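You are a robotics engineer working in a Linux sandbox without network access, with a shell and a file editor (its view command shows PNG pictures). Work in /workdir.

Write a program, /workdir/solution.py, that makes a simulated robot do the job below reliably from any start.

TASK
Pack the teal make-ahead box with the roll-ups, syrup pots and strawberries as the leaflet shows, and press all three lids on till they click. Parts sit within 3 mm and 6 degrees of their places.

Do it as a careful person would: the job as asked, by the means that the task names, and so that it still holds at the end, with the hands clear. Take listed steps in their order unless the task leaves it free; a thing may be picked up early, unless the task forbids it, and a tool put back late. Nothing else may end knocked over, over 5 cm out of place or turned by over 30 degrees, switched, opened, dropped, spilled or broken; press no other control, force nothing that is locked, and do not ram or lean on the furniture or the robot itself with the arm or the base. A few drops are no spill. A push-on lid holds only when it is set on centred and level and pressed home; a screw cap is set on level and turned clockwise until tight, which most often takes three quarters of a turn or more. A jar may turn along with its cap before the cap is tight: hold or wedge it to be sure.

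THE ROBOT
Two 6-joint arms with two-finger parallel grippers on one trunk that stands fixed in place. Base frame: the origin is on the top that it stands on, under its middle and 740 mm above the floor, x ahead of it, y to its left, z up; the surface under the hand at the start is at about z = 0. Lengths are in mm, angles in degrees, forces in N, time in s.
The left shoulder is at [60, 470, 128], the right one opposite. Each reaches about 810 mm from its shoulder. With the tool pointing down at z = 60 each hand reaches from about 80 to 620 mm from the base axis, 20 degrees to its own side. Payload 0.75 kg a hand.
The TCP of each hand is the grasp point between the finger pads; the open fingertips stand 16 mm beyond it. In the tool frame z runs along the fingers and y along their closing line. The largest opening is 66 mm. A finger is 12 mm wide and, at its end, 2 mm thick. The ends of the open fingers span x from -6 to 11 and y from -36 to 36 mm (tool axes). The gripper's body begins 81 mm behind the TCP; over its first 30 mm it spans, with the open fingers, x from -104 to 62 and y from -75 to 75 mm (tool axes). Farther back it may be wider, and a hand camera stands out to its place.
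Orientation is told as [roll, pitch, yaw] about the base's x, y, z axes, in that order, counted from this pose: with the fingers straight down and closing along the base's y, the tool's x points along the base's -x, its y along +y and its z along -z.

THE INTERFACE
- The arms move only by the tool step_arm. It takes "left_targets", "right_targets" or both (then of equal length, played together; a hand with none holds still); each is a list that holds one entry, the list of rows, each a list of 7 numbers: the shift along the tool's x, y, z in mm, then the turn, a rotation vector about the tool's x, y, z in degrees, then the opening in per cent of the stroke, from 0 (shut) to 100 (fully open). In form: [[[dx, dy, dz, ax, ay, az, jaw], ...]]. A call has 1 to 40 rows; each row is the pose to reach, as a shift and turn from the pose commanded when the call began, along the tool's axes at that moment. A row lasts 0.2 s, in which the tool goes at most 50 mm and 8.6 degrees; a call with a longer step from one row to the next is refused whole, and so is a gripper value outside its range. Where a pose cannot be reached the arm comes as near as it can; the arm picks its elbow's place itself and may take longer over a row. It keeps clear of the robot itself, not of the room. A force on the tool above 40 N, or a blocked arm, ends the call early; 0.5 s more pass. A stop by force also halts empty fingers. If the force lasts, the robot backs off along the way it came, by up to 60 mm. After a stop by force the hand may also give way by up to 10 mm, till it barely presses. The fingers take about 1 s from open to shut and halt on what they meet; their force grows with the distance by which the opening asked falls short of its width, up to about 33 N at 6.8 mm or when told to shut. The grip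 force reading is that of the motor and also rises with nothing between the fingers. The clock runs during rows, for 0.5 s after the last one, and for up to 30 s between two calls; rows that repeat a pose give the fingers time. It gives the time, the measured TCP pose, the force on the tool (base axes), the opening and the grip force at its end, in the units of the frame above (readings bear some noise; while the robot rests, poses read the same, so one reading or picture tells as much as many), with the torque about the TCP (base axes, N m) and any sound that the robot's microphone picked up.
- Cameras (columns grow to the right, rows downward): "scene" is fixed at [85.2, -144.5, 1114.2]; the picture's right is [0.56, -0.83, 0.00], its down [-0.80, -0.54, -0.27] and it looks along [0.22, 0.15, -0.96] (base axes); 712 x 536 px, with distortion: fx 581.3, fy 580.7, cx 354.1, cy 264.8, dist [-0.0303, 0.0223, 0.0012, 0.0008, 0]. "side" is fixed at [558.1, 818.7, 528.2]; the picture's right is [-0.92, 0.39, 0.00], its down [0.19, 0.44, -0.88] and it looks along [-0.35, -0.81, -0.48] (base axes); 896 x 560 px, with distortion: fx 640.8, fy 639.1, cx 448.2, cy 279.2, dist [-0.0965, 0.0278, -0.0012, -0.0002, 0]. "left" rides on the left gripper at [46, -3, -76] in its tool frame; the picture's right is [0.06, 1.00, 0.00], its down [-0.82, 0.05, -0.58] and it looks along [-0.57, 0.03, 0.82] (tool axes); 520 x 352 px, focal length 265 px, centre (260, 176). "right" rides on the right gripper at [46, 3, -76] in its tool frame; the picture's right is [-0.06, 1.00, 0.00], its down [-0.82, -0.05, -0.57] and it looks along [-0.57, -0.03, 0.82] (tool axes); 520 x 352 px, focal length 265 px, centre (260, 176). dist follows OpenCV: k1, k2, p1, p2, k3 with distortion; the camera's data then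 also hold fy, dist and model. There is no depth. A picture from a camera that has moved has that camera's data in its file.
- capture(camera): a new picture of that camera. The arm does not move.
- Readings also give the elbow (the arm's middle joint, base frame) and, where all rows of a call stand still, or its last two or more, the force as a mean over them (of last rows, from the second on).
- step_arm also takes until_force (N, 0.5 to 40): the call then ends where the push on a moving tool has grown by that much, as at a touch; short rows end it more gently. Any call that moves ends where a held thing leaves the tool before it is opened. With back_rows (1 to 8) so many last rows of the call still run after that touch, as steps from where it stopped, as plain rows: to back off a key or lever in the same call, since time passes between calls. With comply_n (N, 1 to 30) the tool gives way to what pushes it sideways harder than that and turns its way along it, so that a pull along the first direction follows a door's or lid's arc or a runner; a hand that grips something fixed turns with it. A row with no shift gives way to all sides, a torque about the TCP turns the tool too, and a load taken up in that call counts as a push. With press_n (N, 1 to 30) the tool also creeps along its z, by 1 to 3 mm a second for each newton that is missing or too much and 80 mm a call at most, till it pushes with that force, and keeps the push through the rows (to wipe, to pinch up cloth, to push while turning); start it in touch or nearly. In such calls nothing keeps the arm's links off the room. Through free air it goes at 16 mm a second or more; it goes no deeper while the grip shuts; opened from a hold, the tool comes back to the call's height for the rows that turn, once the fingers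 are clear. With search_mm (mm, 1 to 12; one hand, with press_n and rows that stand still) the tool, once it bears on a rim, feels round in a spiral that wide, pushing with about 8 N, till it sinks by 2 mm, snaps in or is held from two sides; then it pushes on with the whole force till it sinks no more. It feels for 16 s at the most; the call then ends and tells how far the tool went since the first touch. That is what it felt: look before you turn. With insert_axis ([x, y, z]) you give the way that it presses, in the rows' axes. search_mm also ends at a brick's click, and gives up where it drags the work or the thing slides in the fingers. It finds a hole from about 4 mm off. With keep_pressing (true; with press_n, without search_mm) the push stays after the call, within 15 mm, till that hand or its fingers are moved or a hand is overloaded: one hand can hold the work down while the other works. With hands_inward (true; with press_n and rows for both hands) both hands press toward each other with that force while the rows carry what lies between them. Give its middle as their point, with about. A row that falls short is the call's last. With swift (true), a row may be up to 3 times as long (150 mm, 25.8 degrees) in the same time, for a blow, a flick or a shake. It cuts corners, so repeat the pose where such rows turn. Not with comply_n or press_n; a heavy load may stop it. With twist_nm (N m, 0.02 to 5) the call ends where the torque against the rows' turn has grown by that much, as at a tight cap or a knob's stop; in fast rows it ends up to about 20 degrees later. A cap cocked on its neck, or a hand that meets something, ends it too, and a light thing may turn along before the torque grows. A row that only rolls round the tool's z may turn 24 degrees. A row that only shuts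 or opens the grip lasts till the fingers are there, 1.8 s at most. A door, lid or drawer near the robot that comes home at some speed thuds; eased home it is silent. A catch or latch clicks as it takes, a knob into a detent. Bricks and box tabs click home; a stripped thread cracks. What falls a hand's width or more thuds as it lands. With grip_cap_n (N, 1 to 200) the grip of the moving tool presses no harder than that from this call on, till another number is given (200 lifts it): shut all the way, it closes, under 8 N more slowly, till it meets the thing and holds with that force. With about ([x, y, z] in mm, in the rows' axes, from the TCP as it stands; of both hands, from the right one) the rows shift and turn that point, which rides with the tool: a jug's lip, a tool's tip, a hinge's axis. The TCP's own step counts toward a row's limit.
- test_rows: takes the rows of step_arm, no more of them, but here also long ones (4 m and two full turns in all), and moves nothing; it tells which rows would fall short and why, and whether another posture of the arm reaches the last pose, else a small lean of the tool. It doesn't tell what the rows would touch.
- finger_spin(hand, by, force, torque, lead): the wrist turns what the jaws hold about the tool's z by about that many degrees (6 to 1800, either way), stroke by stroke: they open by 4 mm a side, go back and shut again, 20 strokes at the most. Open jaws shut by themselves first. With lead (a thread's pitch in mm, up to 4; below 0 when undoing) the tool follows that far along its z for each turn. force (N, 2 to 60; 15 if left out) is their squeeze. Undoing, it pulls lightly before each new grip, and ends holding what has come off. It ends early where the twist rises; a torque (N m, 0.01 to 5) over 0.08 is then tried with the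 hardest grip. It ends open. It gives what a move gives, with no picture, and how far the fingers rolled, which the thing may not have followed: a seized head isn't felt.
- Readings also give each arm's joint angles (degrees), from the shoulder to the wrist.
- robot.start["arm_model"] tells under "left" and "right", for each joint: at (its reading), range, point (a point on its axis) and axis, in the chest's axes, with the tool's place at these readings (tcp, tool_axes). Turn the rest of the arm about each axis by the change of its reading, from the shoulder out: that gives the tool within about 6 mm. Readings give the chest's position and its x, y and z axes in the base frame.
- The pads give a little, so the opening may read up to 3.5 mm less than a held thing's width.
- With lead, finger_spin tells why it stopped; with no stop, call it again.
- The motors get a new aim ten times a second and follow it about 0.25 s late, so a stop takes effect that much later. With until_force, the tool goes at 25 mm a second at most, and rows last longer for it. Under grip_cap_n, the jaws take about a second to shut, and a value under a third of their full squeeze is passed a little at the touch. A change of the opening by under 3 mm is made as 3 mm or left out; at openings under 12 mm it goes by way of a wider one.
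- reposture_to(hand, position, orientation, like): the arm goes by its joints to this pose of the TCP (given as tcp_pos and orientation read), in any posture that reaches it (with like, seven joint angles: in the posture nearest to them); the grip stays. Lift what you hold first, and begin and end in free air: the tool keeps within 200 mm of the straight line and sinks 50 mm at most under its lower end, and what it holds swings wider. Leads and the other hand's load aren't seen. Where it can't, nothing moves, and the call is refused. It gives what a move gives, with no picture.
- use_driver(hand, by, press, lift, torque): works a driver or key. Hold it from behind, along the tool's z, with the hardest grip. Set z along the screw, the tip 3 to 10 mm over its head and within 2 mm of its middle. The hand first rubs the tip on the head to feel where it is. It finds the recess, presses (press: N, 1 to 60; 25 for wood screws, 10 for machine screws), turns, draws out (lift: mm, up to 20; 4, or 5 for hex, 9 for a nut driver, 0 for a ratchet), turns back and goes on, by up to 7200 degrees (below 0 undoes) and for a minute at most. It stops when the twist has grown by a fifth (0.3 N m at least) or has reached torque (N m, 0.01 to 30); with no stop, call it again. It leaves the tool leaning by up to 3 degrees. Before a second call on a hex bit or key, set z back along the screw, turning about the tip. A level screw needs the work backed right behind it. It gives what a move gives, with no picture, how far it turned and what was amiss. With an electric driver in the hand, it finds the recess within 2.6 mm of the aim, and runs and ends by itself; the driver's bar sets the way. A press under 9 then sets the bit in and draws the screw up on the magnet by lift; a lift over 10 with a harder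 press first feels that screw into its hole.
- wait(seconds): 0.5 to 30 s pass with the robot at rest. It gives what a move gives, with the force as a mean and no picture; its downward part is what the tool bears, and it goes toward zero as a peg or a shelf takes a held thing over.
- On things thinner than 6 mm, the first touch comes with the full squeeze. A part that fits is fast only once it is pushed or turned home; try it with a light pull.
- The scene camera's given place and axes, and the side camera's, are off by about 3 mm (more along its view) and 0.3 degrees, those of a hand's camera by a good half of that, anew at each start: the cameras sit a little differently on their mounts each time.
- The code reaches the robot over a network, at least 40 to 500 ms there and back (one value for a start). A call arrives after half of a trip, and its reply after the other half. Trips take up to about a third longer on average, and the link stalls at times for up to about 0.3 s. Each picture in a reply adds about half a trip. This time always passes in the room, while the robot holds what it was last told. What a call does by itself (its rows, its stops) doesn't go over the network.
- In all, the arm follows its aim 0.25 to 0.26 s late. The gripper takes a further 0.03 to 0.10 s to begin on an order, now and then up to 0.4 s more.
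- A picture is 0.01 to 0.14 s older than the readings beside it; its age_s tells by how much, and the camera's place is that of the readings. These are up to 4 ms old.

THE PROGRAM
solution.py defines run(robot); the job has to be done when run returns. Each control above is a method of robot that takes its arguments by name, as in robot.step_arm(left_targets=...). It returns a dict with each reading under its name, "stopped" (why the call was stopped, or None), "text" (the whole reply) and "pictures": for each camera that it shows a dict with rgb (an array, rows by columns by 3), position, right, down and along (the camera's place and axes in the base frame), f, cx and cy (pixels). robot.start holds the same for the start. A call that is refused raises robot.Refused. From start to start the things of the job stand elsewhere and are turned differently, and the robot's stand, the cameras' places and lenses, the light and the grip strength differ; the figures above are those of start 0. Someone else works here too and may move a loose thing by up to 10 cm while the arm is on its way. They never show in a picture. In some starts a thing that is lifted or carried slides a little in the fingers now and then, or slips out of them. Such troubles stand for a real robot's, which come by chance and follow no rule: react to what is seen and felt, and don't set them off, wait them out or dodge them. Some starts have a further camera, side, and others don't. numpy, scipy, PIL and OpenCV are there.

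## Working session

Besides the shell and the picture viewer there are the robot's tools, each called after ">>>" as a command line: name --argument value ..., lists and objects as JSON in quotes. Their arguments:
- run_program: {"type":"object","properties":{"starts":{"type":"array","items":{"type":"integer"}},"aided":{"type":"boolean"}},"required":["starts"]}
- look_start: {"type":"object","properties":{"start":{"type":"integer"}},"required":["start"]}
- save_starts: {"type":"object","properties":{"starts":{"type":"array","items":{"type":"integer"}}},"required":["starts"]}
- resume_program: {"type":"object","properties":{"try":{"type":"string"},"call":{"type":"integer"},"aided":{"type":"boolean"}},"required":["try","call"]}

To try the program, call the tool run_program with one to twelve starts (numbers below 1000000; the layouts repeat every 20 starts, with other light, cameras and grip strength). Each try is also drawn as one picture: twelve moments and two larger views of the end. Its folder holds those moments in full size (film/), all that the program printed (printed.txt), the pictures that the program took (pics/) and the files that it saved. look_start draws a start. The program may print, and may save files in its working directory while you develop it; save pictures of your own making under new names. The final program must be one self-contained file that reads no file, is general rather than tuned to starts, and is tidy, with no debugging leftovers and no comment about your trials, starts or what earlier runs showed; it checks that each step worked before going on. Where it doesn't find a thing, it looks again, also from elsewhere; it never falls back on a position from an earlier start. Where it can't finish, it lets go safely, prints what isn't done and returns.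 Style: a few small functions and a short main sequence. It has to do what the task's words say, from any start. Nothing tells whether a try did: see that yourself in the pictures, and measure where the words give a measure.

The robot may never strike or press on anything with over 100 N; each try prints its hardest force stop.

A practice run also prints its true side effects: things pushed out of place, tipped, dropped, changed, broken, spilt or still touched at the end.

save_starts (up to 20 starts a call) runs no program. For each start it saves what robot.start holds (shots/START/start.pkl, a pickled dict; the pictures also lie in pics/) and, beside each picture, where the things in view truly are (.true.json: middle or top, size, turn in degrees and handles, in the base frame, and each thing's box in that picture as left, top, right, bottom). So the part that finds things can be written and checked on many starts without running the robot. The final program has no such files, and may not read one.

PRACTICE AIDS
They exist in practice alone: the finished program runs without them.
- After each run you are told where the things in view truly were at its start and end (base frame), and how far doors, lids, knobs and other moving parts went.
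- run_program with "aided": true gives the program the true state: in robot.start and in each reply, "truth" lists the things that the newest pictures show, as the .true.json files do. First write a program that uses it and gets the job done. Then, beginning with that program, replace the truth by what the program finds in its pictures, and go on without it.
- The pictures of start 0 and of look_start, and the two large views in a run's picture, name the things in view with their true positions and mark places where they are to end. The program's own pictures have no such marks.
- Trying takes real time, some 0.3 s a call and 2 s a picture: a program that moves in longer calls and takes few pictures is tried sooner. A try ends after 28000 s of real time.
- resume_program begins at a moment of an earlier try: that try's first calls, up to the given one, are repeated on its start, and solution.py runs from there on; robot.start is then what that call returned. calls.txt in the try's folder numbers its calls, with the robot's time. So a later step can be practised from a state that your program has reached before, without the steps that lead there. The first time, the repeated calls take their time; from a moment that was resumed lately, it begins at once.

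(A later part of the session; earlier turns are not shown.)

>>> run_program --starts '[0,1,2,3,4,5,6,7,8,9]' --aided true

```text
start 0: the program ran to its end; ended at 1526 s after 756 calls; force stops 0; side effects: none; picture: runs/047_start0/film.png
truly, at the start (base frame, mm): make-ahead box middle [344.0, -11.0, 28.0], turned -83.0 degrees; long divider middle [283.0, -260.0, 27.0], turned -90.0 degrees; short divider middle [243.0, -225.0, 27.0], turned -90.0 degrees; roll-up rack middle [395.0, 359.0, 24.0], turned 87.0 degrees; french toast roll-up middle [484.0, 225.0, 22.0], turned -90.0 degrees; french toast roll-up middle [428.0, 225.0, 22.0], turned -90.0 degrees; french toast roll-up middle [372.0, 225.0, 22.0], turned -90.0 degrees; french toast roll-up middle [316.0, 225.0, 22.0], turned -90.0 degrees; syrup pot middle [260.0, 410.0, 21.0], turned -90.0 degrees; garnish strawberry middle [253.0, 260.0, 21.0], turned -90.0 degrees; syrup pot middle [260.0, 335.0, 21.0], turned -90.0 degrees; garnish strawberry middle [253.0, 185.0, 21.0], turned -90.0 degrees; syrup pot lid middle [132.0, -285.0, 5.0], turned 85.0 degrees; syrup pot lid middle [264.0, -447.0, 9.0], turned -79.0 degrees; make-ahead box lid middle [415.0, -315.0, 18.0], turned -90.0 degrees; make-ahead box leaflet middle [630.0, -10.0, 133.0], turned -90.0 degrees
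truly, at the end (base frame, mm): make-ahead box middle [180.0, -1.0, 28.0], turned -89.0 degrees; long divider middle [238.0, 190.0, 13.0], turned -138.0 degrees; short divider middle [182.0, -59.0, 27.0], turned -90.0 degrees; roll-up rack middle [179.0, 54.0, 24.0], turned 91.0 degrees; french toast roll-up middle [206.0, 56.0, 21.0], turned 91.0 degrees; french toast roll-up middle [154.0, 55.0, 21.0], turned -90.0 degrees; french toast roll-up middle [243.0, 56.0, 21.0], turned -89.0 degrees; french toast roll-up middle [115.0, 55.0, 21.0], turned -89.0 degrees; syrup pot middle [135.0, -84.0, 21.0], turned -143.0 degrees; garnish strawberry middle [133.0, -34.0, 20.0], turned 4.0 degrees; syrup pot middle [230.0, -82.0, 21.0], turned -89.0 degrees; garnish strawberry middle [226.0, -35.0, 20.0], turned -2.0 degrees; syrup pot lid middle [230.0, -82.0, 35.0], turned 129.0 degrees; syrup pot lid middle [135.0, -84.0, 35.0], turned -48.0 degrees; make-ahead box lid middle [181.0, -1.0, 63.0], turned -89.0 degrees; box lid tray middle [365.0, -315.0, 8.0], turned -90.0 degrees
Setback: stopped in row 7 (left hand): the held thing left the tool; the commanded pose is now the measured one
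Setback: stopped in row 1 (left hand): the held thing left the tool; the commanded pose is now the measured one
Setback: stopped in row 6 (left hand): the held thing left the tool; the commanded pose is now the measured one
Setback: DROPPED from 96
Setback: DROPPED from 96
Setback: the strawberry is not between the fingers
Setback: stopped in row 6 (right hand): the force on the tool changed by as much as was asked; the commanded pose now lies on the row's line, as far along as the tool got
Setback: the left hand falls short
Setback: the strawberry is not where it was
Setback: DROPPED from 96
Setback: stopped in row 6 (left hand): the held thing left the tool; the commanded pose is now the measured one
The box is packed and its three lids have clicked.

start 1: the program ran to its end; ended at 1865 s after 951 calls; force stops 0; side effects: none; picture: runs/047_start1/film.png
truly, at the start (base frame, mm): make-ahead box middle [362.0, -19.0, 28.0], turned -93.0 degrees; long divider middle [130.0, -268.0, 23.0], turned -130.0 degrees; short divider middle [243.0, -225.0, 27.0], turned -90.0 degrees; roll-up rack middle [410.0, 380.0, 24.0], turned -90.0 degrees; french toast roll-up middle [484.0, 225.0, 22.0], turned -90.0 degrees; french toast roll-up middle [428.0, 225.0, 22.0], turned -90.0 degrees; french toast roll-up middle [372.0, 225.0, 22.0], turned -90.0 degrees; french toast roll-up middle [316.0, 225.0, 22.0], turned -90.0 degrees; syrup pot middle [240.0, 425.0, 21.0], turned 82.0 degrees; garnish strawberry middle [253.0, 260.0, 21.0], turned -90.0 degrees; syrup pot middle [260.0, 335.0, 21.0], turned -90.0 degrees; garnish strawberry middle [253.0, 185.0, 21.0], turned -90.0 degrees; syrup pot lid middle [245.0, -345.0, 9.0], turned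 -90.0 degrees; syrup pot lid middle [261.0, -447.0, 9.0], turned 12.0 degrees; make-ahead box lid middle [415.0, -315.0, 18.0], turned -90.0 degrees; roll-up tray middle [365.0, 295.0, 9.0], turned -90.0 degrees
truly, at the end (base frame, mm): make-ahead box middle [192.0, 21.0, 28.0], turned -94.0 degrees; long divider middle [191.0, 12.0, 27.0], turned 176.0 degrees; short divider middle [187.0, -40.0, 27.0], turned -93.0 degrees; roll-up rack middle [196.0, 76.0, 24.0], turned -95.0 degrees; french toast roll-up middle [221.0, 72.0, 21.0], turned 85.0 degrees; french toast roll-up middle [171.0, 78.0, 21.0], turned -94.0 degrees; french toast roll-up middle [260.0, 70.0, 21.0], turned -95.0 degrees; french toast roll-up middle [131.0, 80.0, 21.0], turned -94.0 degrees; syrup pot middle [140.0, -59.0, 21.0], turned 4.0 degrees; garnish strawberry middle [141.0, -10.0, 20.0], turned 9.0 degrees; syrup pot middle [234.0, -66.0, 21.0], turned -77.0 degrees; garnish strawberry middle [234.0, -22.0, 20.0], turned -25.0 degrees; syrup pot lid middle [234.0, -66.0, 36.0], turned -60.0 degrees; syrup pot lid middle [140.0, -59.0, 35.0], turned 38.0 degrees; make-ahead box lid middle [192.0, 21.0, 62.0], turned -94.0 degrees; box lid tray middle [365.0, -315.0, 8.0], turned -90.0 degrees
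Setback: the pot lid is not where it was
Setback: DROPPED from 96
Setback: the strawberry is not where it was
Setback: the strawberry is not where it was
Setback: the strawberry is not where it was
Setback: DROPPED from 70
Setback: stopped in row 4 (right hand): the held thing left the tool; the commanded pose is now the measured one
Setback: DROPPED from 96
Setback: stopped in row 6 (left hand): the held thing left the tool; the commanded pose is now the measured one
Setback: stopped in row 6 (left hand): the force on the tool changed by as much as was asked; the commanded pose now lies on the row's line, as far along as the tool got
Setback: DROPPED from 70
Setback: stopped in row 5 (left hand): the held thing left the tool; the commanded pose is now the measured one
Setback: the strawberry is not where it was
Setback: the fingers do not get round the strawberry
Setback: the strawberry is not between the fingers
Setback: stopped in row 4 (left hand): the held thing left the tool; the commanded pose is now the measured one
Setback: the fingers do not get round the strawberry
Setback: the fingers do not get round the strawberry
The box is packed and its three lids have clicked.

start 2: the program ran to its end; ended at 1383 s after 651 calls; force stops 0; side effects: none; picture: runs/047_start2/film.png
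truly, at the start (base frame, mm): make-ahead box middle [314.0, 85.0, 28.0], turned -93.0 degrees; long divider middle [283.0, -160.0, 27.0], turned -90.0 degrees; short divider middle [243.0, -125.0, 27.0], turned -90.0 degrees; roll-up rack middle [400.0, 489.0, 24.0], turned -90.0 degrees; french toast roll-up middle [474.0, 334.0, 22.0], turned -90.0 degrees; french toast roll-up middle [418.0, 334.0, 22.0], turned -90.0 degrees; french toast roll-up middle [362.0, 334.0, 22.0], turned -90.0 degrees; french toast roll-up middle [306.0, 334.0, 22.0], turned -90.0 degrees; syrup pot middle [250.0, 519.0, 21.0], turned -90.0 degrees; garnish strawberry middle [244.0, 369.0, 21.0], turned -90.0 degrees; syrup pot middle [266.0, 442.0, 21.0], turned -26.0 degrees; garnish strawberry middle [244.0, 294.0, 21.0], turned -90.0 degrees; syrup pot lid middle [104.0, -283.0, 5.0], turned -76.0 degrees; syrup pot lid middle [255.0, -325.0, 9.0], turned -90.0 degrees; make-ahead box lid middle [411.0, -180.0, 18.0], turned 89.0 degrees; box lid tray middle [365.0, -215.0, 8.0], turned -90.0 degrees
truly, at the end (base frame, mm): make-ahead box middle [192.0, 75.0, 28.0], turned -90.0 degrees; long divider middle [191.0, 68.0, 27.0], turned -180.0 degrees; short divider middle [192.0, 16.0, 27.0], turned -90.0 degrees; roll-up rack middle [192.0, 130.0, 24.0], turned -90.0 degrees; french toast roll-up middle [217.0, 130.0, 21.0], turned -90.0 degrees; french toast roll-up middle [167.0, 130.0, 21.0], turned -90.0 degrees; french toast roll-up middle [255.0, 131.0, 21.0], turned -90.0 degrees; french toast roll-up middle [127.0, 131.0, 21.0], turned -90.0 degrees; syrup pot middle [145.0, -7.0, 21.0], turned 166.0 degrees; garnish strawberry middle [145.0, 39.0, 20.0], turned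 -3.0 degrees; syrup pot middle [239.0, -7.0, 21.0], turned -86.0 degrees; garnish strawberry middle [236.0, 40.0, 20.0], turned 7.0 degrees; syrup pot lid middle [239.0, -6.0, 36.0], turned -31.0 degrees; syrup pot lid middle [145.0, -7.0, 35.0], turned -45.0 degrees; make-ahead box lid middle [192.0, 75.0, 62.0], turned 90.0 degrees; roll-up tray middle [356.0, 404.0, 9.0], turned -90.0 degrees
Setback: DROPPED from 40
Setback: stopped in row 4 (left hand): the held thing left the tool; the commanded pose is now the measured one
Setback: DROPPED from 96
Setback: stopped in row 4 (left hand): the held thing left the tool; the commanded pose is now the measured one
Setback: stopped in row 4 (left hand): the held thing left the tool; the commanded pose is now the measured one
Setback: DROPPED from 70
The box is packed and its three lids have clicked.

start 3: the program ran to its end; ended at 1729 s after 828 calls; force stops 0; side effects: none; picture: runs/047_start3/film.png
truly, at the start (base frame, mm): make-ahead box middle [363.0, -5.0, 28.0], turned -92.0 degrees; long divider middle [283.0, -260.0, 27.0], turned -90.0 degrees; short divider middle [243.0, -225.0, 27.0], turned -90.0 degrees; roll-up rack middle [410.0, 380.0, 24.0], turned -90.0 degrees; french toast roll-up middle [484.0, 225.0, 22.0], turned -90.0 degrees; french toast roll-up middle [428.0, 225.0, 22.0], turned -90.0 degrees; french toast roll-up middle [372.0, 225.0, 22.0], turned -90.0 degrees; french toast roll-up middle [316.0, 225.0, 22.0], turned -90.0 degrees; syrup pot middle [239.0, 432.0, 21.0], turned -100.0 degrees; garnish strawberry middle [253.0, 260.0, 21.0], turned -90.0 degrees; syrup pot middle [260.0, 335.0, 21.0], turned -90.0 degrees; garnish strawberry middle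 [253.0, 185.0, 21.0], turned -90.0 degrees; syrup pot lid middle [139.0, -303.0, 5.0], turned 36.0 degrees; syrup pot lid middle [255.0, -425.0, 9.0], turned -90.0 degrees; make-ahead box lid middle [415.0, -315.0, 18.0], turned -90.0 degrees; roll-up tray middle [365.0, 295.0, 9.0], turned -90.0 degrees
truly, at the end (base frame, mm): make-ahead box middle [198.0, 5.0, 28.0], turned -89.0 degrees; long divider middle [306.0, 207.0, 20.0], turned -126.0 degrees; short divider middle [201.0, -52.0, 27.0], turned -90.0 degrees; roll-up rack middle [196.0, 60.0, 24.0], turned -89.0 degrees; french toast roll-up middle [223.0, 62.0, 21.0], turned 91.0 degrees; french toast roll-up middle [171.0, 62.0, 21.0], turned -89.0 degrees; french toast roll-up middle [261.0, 61.0, 21.0], turned -89.0 degrees; french toast roll-up middle [132.0, 60.0, 21.0], turned -89.0 degrees; syrup pot middle [153.0, -79.0, 21.0], turned 171.0 degrees; garnish strawberry middle [149.0, -30.0, 20.0], turned -3.0 degrees; syrup pot middle [247.0, -77.0, 21.0], turned -74.0 degrees; garnish strawberry middle [246.0, -29.0, 20.0], turned -18.0 degrees; syrup pot lid middle [247.0, -76.0, 36.0], turned 82.0 degrees; syrup pot lid middle [153.0, -79.0, 36.0], turned -29.0 degrees; make-ahead box lid middle [198.0, 5.0, 62.0], turned -89.0 degrees; box lid tray middle [365.0, -315.0, 8.0], turned -90.0 degrees
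Setback: DROPPED from 96
Setback: stopped in row 4 (right hand): the held thing left the tool; the commanded pose is now the measured one
Setback: DROPPED from 96
Setback: the fingers do not get round the strawberry
Setback: stopped in row 4 (right hand): the held thing left the tool; the commanded pose is now the measured one
Setback: stopped in row 5 (left hand): the held thing left the tool; the commanded pose is now the measured one
Setback: stopped in row 7 (right hand): the force on the tool changed by as much as was asked; the commanded pose now lies on the row's line, as far along as the tool got
Setback: stopped in row 5 (left hand): the held thing left the tool; the commanded pose is now the measured one
Setback: the left hand falls short
Setback: DROPPED from 96
Setback: DROPPED from 96
The box is packed and its three lids have clicked.

start 4: the program ran to its end; ended at 1388 s after 751 calls; force stops 0; side effects: none; picture: runs/047_start4/film.png
truly, at the start (base frame, mm): make-ahead box middle [337.0, -18.0, 28.0], turned -92.0 degrees; long divider middle [283.0, -260.0, 27.0], turned -90.0 degrees; short divider middle [243.0, -225.0, 27.0], turned -90.0 degrees; roll-up rack middle [399.0, 349.0, 25.0], turned -87.0 degrees; french toast roll-up middle [484.0, 225.0, 22.0], turned -90.0 degrees; french toast roll-up middle [428.0, 225.0, 22.0], turned -90.0 degrees; french toast roll-up middle [372.0, 225.0, 22.0], turned -90.0 degrees; french toast roll-up middle [316.0, 225.0, 22.0], turned -90.0 degrees; syrup pot middle [269.0, 432.0, 21.0], turned 171.0 degrees; garnish strawberry middle [253.0, 260.0, 21.0], turned -90.0 degrees; syrup pot middle [260.0, 335.0, 21.0], turned -90.0 degrees; garnish strawberry middle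 [253.0, 185.0, 21.0], turned -90.0 degrees; syrup pot lid middle [109.0, -269.0, 5.0], turned -92.0 degrees; syrup pot lid middle [255.0, -425.0, 9.0], turned -90.0 degrees; make-ahead box lid middle [415.0, -315.0, 18.0], turned -90.0 degrees; roll-up tray middle [365.0, 295.0, 9.0], turned -90.0 degrees
truly, at the end (base frame, mm): make-ahead box middle [193.0, 4.0, 28.0], turned -90.0 degrees; long divider middle [193.0, -4.0, 27.0], turned 0.0 degrees; short divider middle [193.0, -57.0, 27.0], turned -90.0 degrees; roll-up rack middle [194.0, 59.0, 24.0], turned -91.0 degrees; french toast roll-up middle [219.0, 58.0, 21.0], turned -91.0 degrees; french toast roll-up middle [166.0, 59.0, 21.0], turned -91.0 degrees; french toast roll-up middle [259.0, 58.0, 21.0], turned -91.0 degrees; french toast roll-up middle [129.0, 59.0, 21.0], turned -91.0 degrees; syrup pot middle [146.0, -78.0, 21.0], turned 95.0 degrees; garnish strawberry middle [145.0, -31.0, 20.0], turned -21.0 degrees; syrup pot middle [240.0, -79.0, 21.0], turned -89.0 degrees; garnish strawberry middle [239.0, -32.0, 20.0], turned -3.0 degrees; syrup pot lid middle [240.0, -79.0, 35.0], turned -48.0 degrees; syrup pot lid middle [146.0, -78.0, 35.0], turned -30.0 degrees; make-ahead box lid middle [193.0, 4.0, 62.0], turned -90.0 degrees; box lid tray middle [365.0, -315.0, 8.0], turned -90.0 degrees
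Setback: DROPPED from 40
Setback: stopped in row 7 (right hand): the force on the tool changed by as much as was asked; the commanded pose now lies on the row's line, as far along as the tool got
Setback: DROPPED from 40
Setback: the strawberry is not between the fingers
Setback: stopped in row 4 (right hand): the held thing left the tool; the commanded pose is now the measured one
Setback: stopped in row 4 (right hand): the held thing left the tool; the commanded pose is now the measured one
Setback: the strawberry is not between the fingers
Setback: DROPPED from 96
Setback: stopped in row 4 (right hand): the held thing left the tool; the commanded pose is now the measured one
The box is packed and its three lids have clicked.

start 5: the program ran to its end; ended at 1961 s after 1012 calls; force stops 0; side effects: none; picture: runs/047_start5/film.png
truly, at the start (base frame, mm): make-ahead box middle [294.0, -12.0, 28.0], turned -5.0 degrees; long divider middle [283.0, -260.0, 27.0], turned -90.0 degrees; short divider middle [243.0, -225.0, 27.0], turned -90.0 degrees; roll-up rack middle [410.0, 380.0, 24.0], turned -90.0 degrees; french toast roll-up middle [485.0, 254.0, 22.0], turned 108.0 degrees; french toast roll-up middle [430.0, 225.0, 22.0], turned -90.0 degrees; french toast roll-up middle [374.0, 225.0, 22.0], turned -90.0 degrees; french toast roll-up middle [318.0, 225.0, 22.0], turned -90.0 degrees; syrup pot middle [260.0, 410.0, 21.0], turned -90.0 degrees; garnish strawberry middle [253.0, 260.0, 21.0], turned -90.0 degrees; syrup pot middle [260.0, 335.0, 21.0], turned -90.0 degrees; garnish strawberry middle [253.0, 185.0, 21.0], turned -90.0 degrees; syrup pot lid middle [112.0, -308.0, 5.0], turned -100.0 degrees; syrup pot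 lid middle [255.0, -425.0, 9.0], turned -90.0 degrees; make-ahead box lid middle [415.0, -315.0, 18.0], turned -90.0 degrees; roll-up tray middle [365.0, 295.0, 9.0], turned -90.0 degrees
truly, at the end (base frame, mm): make-ahead box middle [199.0, 10.0, 28.0], turned -90.0 degrees; long divider middle [198.0, 2.0, 27.0], turned 0.0 degrees; short divider middle [199.0, -51.0, 27.0], turned -90.0 degrees; roll-up rack middle [200.0, 64.0, 24.0], turned -90.0 degrees; french toast roll-up middle [226.0, 65.0, 21.0], turned 90.0 degrees; french toast roll-up middle [174.0, 62.0, 21.0], turned -90.0 degrees; french toast roll-up middle [264.0, 64.0, 21.0], turned -90.0 degrees; french toast roll-up middle [136.0, 64.0, 21.0], turned -90.0 degrees; syrup pot middle [153.0, -73.0, 21.0], turned -153.0 degrees; garnish strawberry middle [151.0, -26.0, 15.0], turned -6.0 degrees; syrup pot middle [246.0, -72.0, 21.0], turned -75.0 degrees; garnish strawberry middle [243.0, -25.0, 15.0], turned -21.0 degrees; syrup pot lid middle [246.0, -72.0, 36.0], turned -40.0 degrees; syrup pot lid middle [153.0, -73.0, 35.0], turned -34.0 degrees; make-ahead box lid middle [199.0, 10.0, 62.0], turned -90.0 degrees; box lid tray middle [365.0, -315.0, 8.0], turned -90.0 degrees
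Setback: DROPPED from 96
Setback: the strawberry is not where it was
Setback: the fingers do not get round the strawberry
Setback: DROPPED from 96
Setback: the fingers do not get round the strawberry
Setback: stopped in row 5 (right hand): the held thing left the tool; the commanded pose is now the measured one
Setback: DROPPED from 40
Setback: stopped in row 3 (right hand): the held thing left the tool; the commanded pose is now the measured one
Setback: stopped in row 4 (right hand): the held thing left the tool; the commanded pose is now the measured one
Setback: stopped in row 4 (left hand): the held thing left the tool; the commanded pose is now the measured one
Setback: the strawberry is not between the fingers
Setback: the strawberry is not between the fingers
Setback: the strawberry is not between the fingers
Setback: stopped in row 4 (left hand): the held thing left the tool; the commanded pose is now the measured one
Setback: the strawberry is not between the fingers
Setback: stopped in row 8 (right hand): the force on the tool changed by as much as was asked; the commanded pose now lies on the row's line, as far along as the tool got
Setback: stopped in row 4 (left hand): the held thing left the tool; the commanded pose is now the measured one
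Setback: stopped in row 7 (left hand): the force on the tool changed by as much as was asked; the commanded pose now lies on the row's line, as far along as the tool got
Setback: stopped in row 34 (left hand): the held thing left the tool; the commanded pose is now the measured one
Setback: DROPPED from 96
Setback: the strawberry is not where it was
Setback: the strawberry is not between the fingers
Setback: stopped in row 4 (left hand): the held thing left the tool; the commanded pose is now the measured one
The box is packed and its three lids have clicked.

start 6: the program ran to its end; ended at 1474 s after 681 calls; force stops 0; side effects: none; picture: runs/047_start6/film.png
truly, at the start (base frame, mm): make-ahead box middle [367.0, -14.0, 28.0], turned -90.0 degrees; long divider middle [112.0, -264.0, 23.0], turned -69.0 degrees; short divider middle [243.0, -225.0, 27.0], turned -90.0 degrees; roll-up rack middle [392.0, 386.0, 24.0], turned -86.0 degrees; french toast roll-up middle [475.0, 236.0, 22.0], turned -86.0 degrees; french toast roll-up middle [419.0, 232.0, 22.0], turned -87.0 degrees; french toast roll-up middle [363.0, 229.0, 22.0], turned -86.0 degrees; french toast roll-up middle [307.0, 225.0, 22.0], turned -87.0 degrees; syrup pot middle [240.0, 406.0, 21.0], turned -86.0 degrees; garnish strawberry middle [242.0, 256.0, 21.0], turned -86.0 degrees; syrup pot middle [264.0, 330.0, 21.0], turned -148.0 degrees; garnish strawberry middle [247.0, 181.0, 21.0], turned -86.0 degrees; syrup pot lid middle [245.0, -345.0, 9.0], turned -90.0 degrees; syrup pot lid middle [272.0, -441.0, 9.0], turned -143.0 degrees; make-ahead box lid middle [415.0, -315.0, 18.0], turned -90.0 degrees; roll-up tray middle [352.0, 298.0, 9.0], turned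 -86.0 degrees
truly, at the end (base frame, mm): make-ahead box middle [199.0, 3.0, 28.0], turned -90.0 degrees; long divider middle [199.0, -5.0, 27.0], turned -179.0 degrees; short divider middle [200.0, -57.0, 27.0], turned -90.0 degrees; roll-up rack middle [200.0, 58.0, 24.0], turned -89.0 degrees; french toast roll-up middle [226.0, 58.0, 21.0], turned -89.0 degrees; french toast roll-up middle [173.0, 57.0, 21.0], turned -89.0 degrees; french toast roll-up middle [263.0, 59.0, 21.0], turned -89.0 degrees; french toast roll-up middle [135.0, 57.0, 21.0], turned -89.0 degrees; syrup pot middle [154.0, -79.0, 21.0], turned -146.0 degrees; garnish strawberry middle [150.0, -35.0, 20.0], turned -16.0 degrees; syrup pot middle [248.0, -80.0, 21.0], turned -133.0 degrees; garnish strawberry middle [246.0, -34.0, 20.0], turned -19.0 degrees; syrup pot lid middle [248.0, -80.0, 35.0], turned -46.0 degrees; syrup pot lid middle [154.0, -79.0, 35.0], turned -80.0 degrees; make-ahead box lid middle [199.0, 3.0, 63.0], turned -90.0 degrees; box lid tray middle [365.0, -315.0, 8.0], turned -90.0 degrees
Setback: the fingers do not get round the roll-up
Setback: the pot lid is not where it was
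Setback: DROPPED from 96
Setback: stopped in row 4 (right hand): the held thing left the tool; the commanded pose is now the measured one
Setback: stopped in row 4 (right hand): the held thing left the tool; the commanded pose is now the measured one
Setback: DROPPED from 40
The box is packed and its three lids have clicked.

start 7: the program ran to its end; ended at 1522 s after 829 calls; force stops 0; side effects: none; picture: runs/047_start7/film.png
truly, at the start (base frame, mm): make-ahead box middle [305.0, 90.0, 28.0], turned -14.0 degrees; long divider middle [283.0, -160.0, 27.0], turned -90.0 degrees; short divider middle [243.0, -125.0, 27.0], turned -90.0 degrees; roll-up rack middle [400.0, 482.0, 24.0], turned -89.0 degrees; french toast roll-up middle [476.0, 328.0, 22.0], turned -89.0 degrees; french toast roll-up middle [420.0, 327.0, 22.0], turned -89.0 degrees; french toast roll-up middle [365.0, 326.0, 22.0], turned -89.0 degrees; french toast roll-up middle [309.0, 325.0, 22.0], turned -89.0 degrees; syrup pot middle [258.0, 528.0, 21.0], turned 100.0 degrees; garnish strawberry middle [245.0, 359.0, 21.0], turned -89.0 degrees; syrup pot middle [265.0, 439.0, 21.0], turned 130.0 degrees; garnish strawberry middle [246.0, 284.0, 21.0], turned -89.0 degrees; syrup pot lid middle [113.0, -170.0, 5.0], turned -68.0 degrees; syrup pot lid middle [276.0, -324.0, 9.0], turned 73.0 degrees; make-ahead box lid middle [415.0, -215.0, 18.0], turned -90.0 degrees; roll-up tray middle [357.0, 396.0, 9.0], turned -89.0 degrees
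truly, at the end (base frame, mm): make-ahead box middle [201.0, 79.0, 28.0], turned -88.0 degrees; long divider middle [201.0, 71.0, 27.0], turned -178.0 degrees; short divider middle [203.0, 18.0, 27.0], turned -88.0 degrees; roll-up rack middle [200.0, 134.0, 24.0], turned -88.0 degrees; french toast roll-up middle [226.0, 135.0, 21.0], turned -88.0 degrees; french toast roll-up middle [174.0, 134.0, 21.0], turned -89.0 degrees; french toast roll-up middle [264.0, 133.0, 21.0], turned -89.0 degrees; french toast roll-up middle [135.0, 131.0, 21.0], turned -89.0 degrees; syrup pot middle [156.0, -6.0, 21.0], turned -5.0 degrees; garnish strawberry middle [153.0, 38.0, 18.0], turned -27.0 degrees; syrup pot middle [250.0, -3.0, 23.0], turned 87.0 degrees; garnish strawberry middle [246.0, 41.0, 18.0], turned -28.0 degrees; syrup pot lid middle [248.0, -5.0, 39.0], turned -80.0 degrees; syrup pot lid middle [156.0, -6.0, 36.0], turned 117.0 degrees; make-ahead box lid middle [201.0, 79.0, 63.0], turned -88.0 degrees; roll-up tray middle [357.0, 396.0, 9.0], turned -89.0 degrees
Setback: DROPPED from 96
Setback: DROPPED from 96
Setback: the fingers do not get round the strawberry
Setback: DROPPED from 70
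Setback: DROPPED from 70
Setback: stopped in row 4 (left hand): the held thing left the tool; the commanded pose is now the measured one
The box is packed and its three lids have clicked.

start 8: the program ran to its end; ended at 1518 s after 819 calls; force stops 0; side effects: none; picture: runs/047_start8/film.png
truly, at the start (base frame, mm): make-ahead box middle [363.0, -12.0, 28.0], turned -23.0 degrees; long divider middle [283.0, -260.0, 27.0], turned -90.0 degrees; short divider middle [243.0, -225.0, 27.0], turned -90.0 degrees; roll-up rack middle [410.0, 380.0, 24.0], turned -90.0 degrees; french toast roll-up middle [484.0, 225.0, 22.0], turned -90.0 degrees; french toast roll-up middle [428.0, 225.0, 22.0], turned -90.0 degrees; french toast roll-up middle [372.0, 225.0, 22.0], turned -90.0 degrees; french toast roll-up middle [316.0, 225.0, 22.0], turned -90.0 degrees; syrup pot middle [260.0, 410.0, 21.0], turned -90.0 degrees; garnish strawberry middle [253.0, 260.0, 21.0], turned -90.0 degrees; syrup pot middle [260.0, 335.0, 21.0], turned -90.0 degrees; garnish strawberry middle [253.0, 185.0, 21.0], turned -90.0 degrees; syrup pot lid middle [54.0, -272.0, 5.0], turned 47.0 degrees; syrup pot lid middle [255.0, -425.0, 9.0], turned -90.0 degrees; make-ahead box lid middle [415.0, -315.0, 18.0], turned -90.0 degrees; roll-up tray middle [365.0, 295.0, 9.0], turned -90.0 degrees
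truly, at the end (base frame, mm): make-ahead box middle [187.0, 5.0, 28.0], turned -89.0 degrees; long divider middle [187.0, -2.0, 27.0], turned 1.0 degrees; short divider middle [187.0, -56.0, 27.0], turned -90.0 degrees; roll-up rack middle [186.0, 60.0, 24.0], turned -89.0 degrees; french toast roll-up middle [211.0, 61.0, 21.0], turned 91.0 degrees; french toast roll-up middle [159.0, 60.0, 21.0], turned -89.0 degrees; french toast roll-up middle [249.0, 61.0, 21.0], turned -89.0 degrees; french toast roll-up middle [121.0, 59.0, 21.0], turned -89.0 degrees; syrup pot middle [141.0, -78.0, 21.0], turned -150.0 degrees; garnish strawberry middle [139.0, -29.0, 20.0], turned -1.0 degrees; syrup pot middle [235.0, -76.0, 21.0], turned -89.0 degrees; garnish strawberry middle [232.0, -28.0, 20.0], turned -7.0 degrees; syrup pot lid middle [235.0, -76.0, 35.0], turned 66.0 degrees; syrup pot lid middle [140.0, -78.0, 36.0], turned -30.0 degrees; make-ahead box lid middle [187.0, 5.0, 63.0], turned -89.0 degrees; box lid tray middle [365.0, -315.0, 8.0], turned -90.0 degrees
Setback: the long divider is not between the fingers
Setback: the long divider is not where it was
Setback: the roll-up is not where it was
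Setback: DROPPED from 70
Setback: stopped in row 4 (right hand): the held thing left the tool; the commanded pose is now the measured one
Setback: stopped in row 4 (right hand): the held thing left the tool; the commanded pose is now the measured one
Setback: stopped in row 4 (right hand): the held thing left the tool; the commanded pose is now the measured one
Setback: DROPPED from 96
Setback: DROPPED from 96
Setback: stopped in row 6 (left hand): the force on the tool changed by as much as was asked; the commanded pose now lies on the row's line, as far along as the tool got
Setback: the fingers do not get round the strawberry
The box is packed and its three lids have clicked.

start 9: the program ran to its end; ended at 1469 s after 768 calls; force stops 0; side effects: none; picture: runs/047_start9/film.png
truly, at the start (base frame, mm): make-ahead box middle [328.0, 100.0, 28.0], turned -89.0 degrees; long divider middle [283.0, -160.0, 27.0], turned -90.0 degrees; short divider middle [243.0, -125.0, 27.0], turned -90.0 degrees; roll-up rack middle [418.0, 449.0, 25.0], turned -97.0 degrees; french toast roll-up middle [484.0, 325.0, 22.0], turned -90.0 degrees; french toast roll-up middle [428.0, 325.0, 22.0], turned -90.0 degrees; french toast roll-up middle [372.0, 325.0, 22.0], turned -90.0 degrees; french toast roll-up middle [316.0, 325.0, 22.0], turned -90.0 degrees; syrup pot middle [260.0, 510.0, 21.0], turned -90.0 degrees; garnish strawberry middle [253.0, 360.0, 21.0], turned -90.0 degrees; syrup pot middle [260.0, 435.0, 21.0], turned -90.0 degrees; garnish strawberry middle [253.0, 285.0, 21.0], turned -90.0 degrees; syrup pot lid middle [140.0, -298.0, 5.0], turned -79.0 degrees; syrup pot lid middle [255.0, -325.0, 9.0], turned -90.0 degrees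; make-ahead box lid middle [415.0, -215.0, 18.0], turned -90.0 degrees; roll-up tray middle [365.0, 395.0, 9.0], turned -90.0 degrees
truly, at the end (base frame, mm): make-ahead box middle [192.0, 70.0, 28.0], turned -91.0 degrees; long divider middle [269.0, 326.0, 28.0], turned 92.0 degrees; short divider middle [193.0, 9.0, 27.0], turned -92.0 degrees; roll-up rack middle [193.0, 126.0, 24.0], turned -91.0 degrees; french toast roll-up middle [218.0, 126.0, 21.0], turned -91.0 degrees; french toast roll-up middle [168.0, 126.0, 21.0], turned -91.0 degrees; french toast roll-up middle [258.0, 125.0, 21.0], turned -91.0 degrees; french toast roll-up middle [128.0, 127.0, 21.0], turned -91.0 degrees; syrup pot middle [144.0, -11.0, 21.0], turned 164.0 degrees; garnish strawberry middle [145.0, 35.0, 20.0], turned -1.0 degrees; syrup pot middle [237.0, -13.0, 21.0], turned -151.0 degrees; garnish strawberry middle [238.0, 34.0, 20.0], turned 8.0 degrees; syrup pot lid middle [237.0, -13.0, 36.0], turned -51.0 degrees; syrup pot lid middle [144.0, -11.0, 36.0], turned -46.0 degrees; make-ahead box lid middle [192.0, 70.0, 62.0], turned -91.0 degrees; roll-up tray middle [365.0, 395.0, 9.0], turned -90.0 degrees
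Setback: the pot lid is not where it was
Setback: stopped in row 3 (right hand): the arm was blocked (upper arm on something outside); the commanded pose is now the measured one
Setback: stopped in row 4 (right hand): the arm was blocked (upper arm on something outside); the commanded pose is now the measured one
Setback: stopped in row 3 (right hand): the arm was blocked (upper arm on something outside); the commanded pose is now the measured one
Setback: stopped in row 3 (right hand): the arm was blocked (upper arm on something outside); the commanded pose is now the measured one
Setback: stopped in row 3 (right hand): the arm was blocked (upper arm on something outside); the commanded pose is now the measured one
Setback: stopped in row 3 (right hand): the arm was blocked (upper arm on something outside); the commanded pose is now the measured one
Setback: stopped in row 3 (right hand): the arm was blocked (upper arm on something outside); the commanded pose is now the measured one
Setback: stopped in row 4 (right hand): the arm was blocked (upper arm on something outside); the commanded pose is now the measured one
Setback: the fingers do not get round the pot lid
Setback: the pot lid is not between the fingers
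Setback: DROPPED from 70
Setback: DROPPED from 96
Setback: the strawberry is not between the fingers
Setback: stopped in row 4 (left hand): the held thing left the tool; the commanded pose is now the measured one
Setback: the strawberry is not between the fingers
Setback: the fingers do not get round the strawberry
Setback: stopped in row 4 (left hand): the held thing left the tool; the commanded pose is now the measured one
Setback: stopped in row 6 (left hand): the held thing left the tool; the commanded pose is now the measured one
Setback: the strawberry is not where it was
Setback: DROPPED from 70
The box is packed and its three lids have clicked.
```

```bash
cd /workdir; ls; ls dev dev/src; wc -l dev/src/*.py; ls runs | tail -30
```

```text
dev
pics
runs
shots
solution.py
start0
w
dev:
b1.py
berry.py
berrytrue.py
bias.py
breach.py
btilt.py
byaw.py
c1.py
c2.py
cal55.py
caldata.py
calfit.py
calrep.py
calres.py
cap.py
case.py
cases.py
checks.py
creep.py
creep2.py
creep3.py
dbg.py
drift.py
ed.py
er.py
ex1.py
ex2.py
ex3.py
ex4.py
ex_creep.py
ex_off.py
ex_roll.py
ex_roll2.py
exlib.py
exp_berry.py
exp_drop.py
f1.py
final.py
fit.py
graze.py
h2.py
h3.py
h4.py
h5.py
heap.py
heldno.py
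heldroll.py
heldtrue.py
hints.py
inner.py
ins.py
jl.py
k1.py
k2.py
k3.py
k4.py
kin_test.py
lag.py
lag2.py
lag3.py
leaf.py
leaf2.py
leaf3.py
leaf4.py
leaf5.py
lv.py
minx.py
mk.sh
mountdiff.py
multi.py
multi2.py
old
ortho.py
ortho2.py
ortho3.py
ov.py
p1.py
p125.py
p2.py
p3.py
p4.py
plot.py
potdbg.py
potpic.py
pots.py
pots2.py
pots3.py
pots4.py
q1.py
q2.py
q3.py
q4.py
q5.py
q6.py
r1.py
r2.py
r3.py
r4.py
reachmap.py
rebuild.py
recall.py
relbias.py
release.py
replay.py
rolldata.py
rollgrip.py
rolltint.py
rolltrue.py
rollx.py
rolly.py
s1.py
s2.py
s3.py
scene.py
score.py
seen.py
seg.sh
settle.py
settle2.py
sheet.py
slide2.py
slide3.py
slides.py
src
src_043
src_044
stats.py
story.py
sum.py
surv.py
surv2.py
survey.py
t1.py
t10.py
t11.py
t12.py
t13.py
t14.py
t15.py
t2.py
t3.py
t4.py
t5.py
t6.py
t7.py
t8.py
t9.py
tint2.py
tint3.py
tints.py
tool.py
tp.py
tr.sh
tray.py
tray2.py
v0.py
why.py
wig.py
x1.py
x2.py

dev/src:
a_geometry.py
b_vision.py
c_parts.py
d_belief.py
e_arm.py
f_room.py
g_job.py
  172 dev/src/a_geometry.py
  215 dev/src/b_vision.py
  213 dev/src/c_parts.py
   70 dev/src/d_belief.py
  234 dev/src/e_arm.py
  279 dev/src/f_room.py
  557 dev/src/g_job.py
 1740 total
044_start114
044_start115
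044_start117
044_start97
045_start101
045_start106
045_start116
045_start118
045_start119
045_start120
045_start121
045_start122
045_start123
045_start124
045_start125
045_start88
046_start0
046_start1
046_start3
046_start4
047_start0
047_start1
047_start2
047_start3
047_start4
047_start5
047_start6
047_start7
047_start8
047_start9
```

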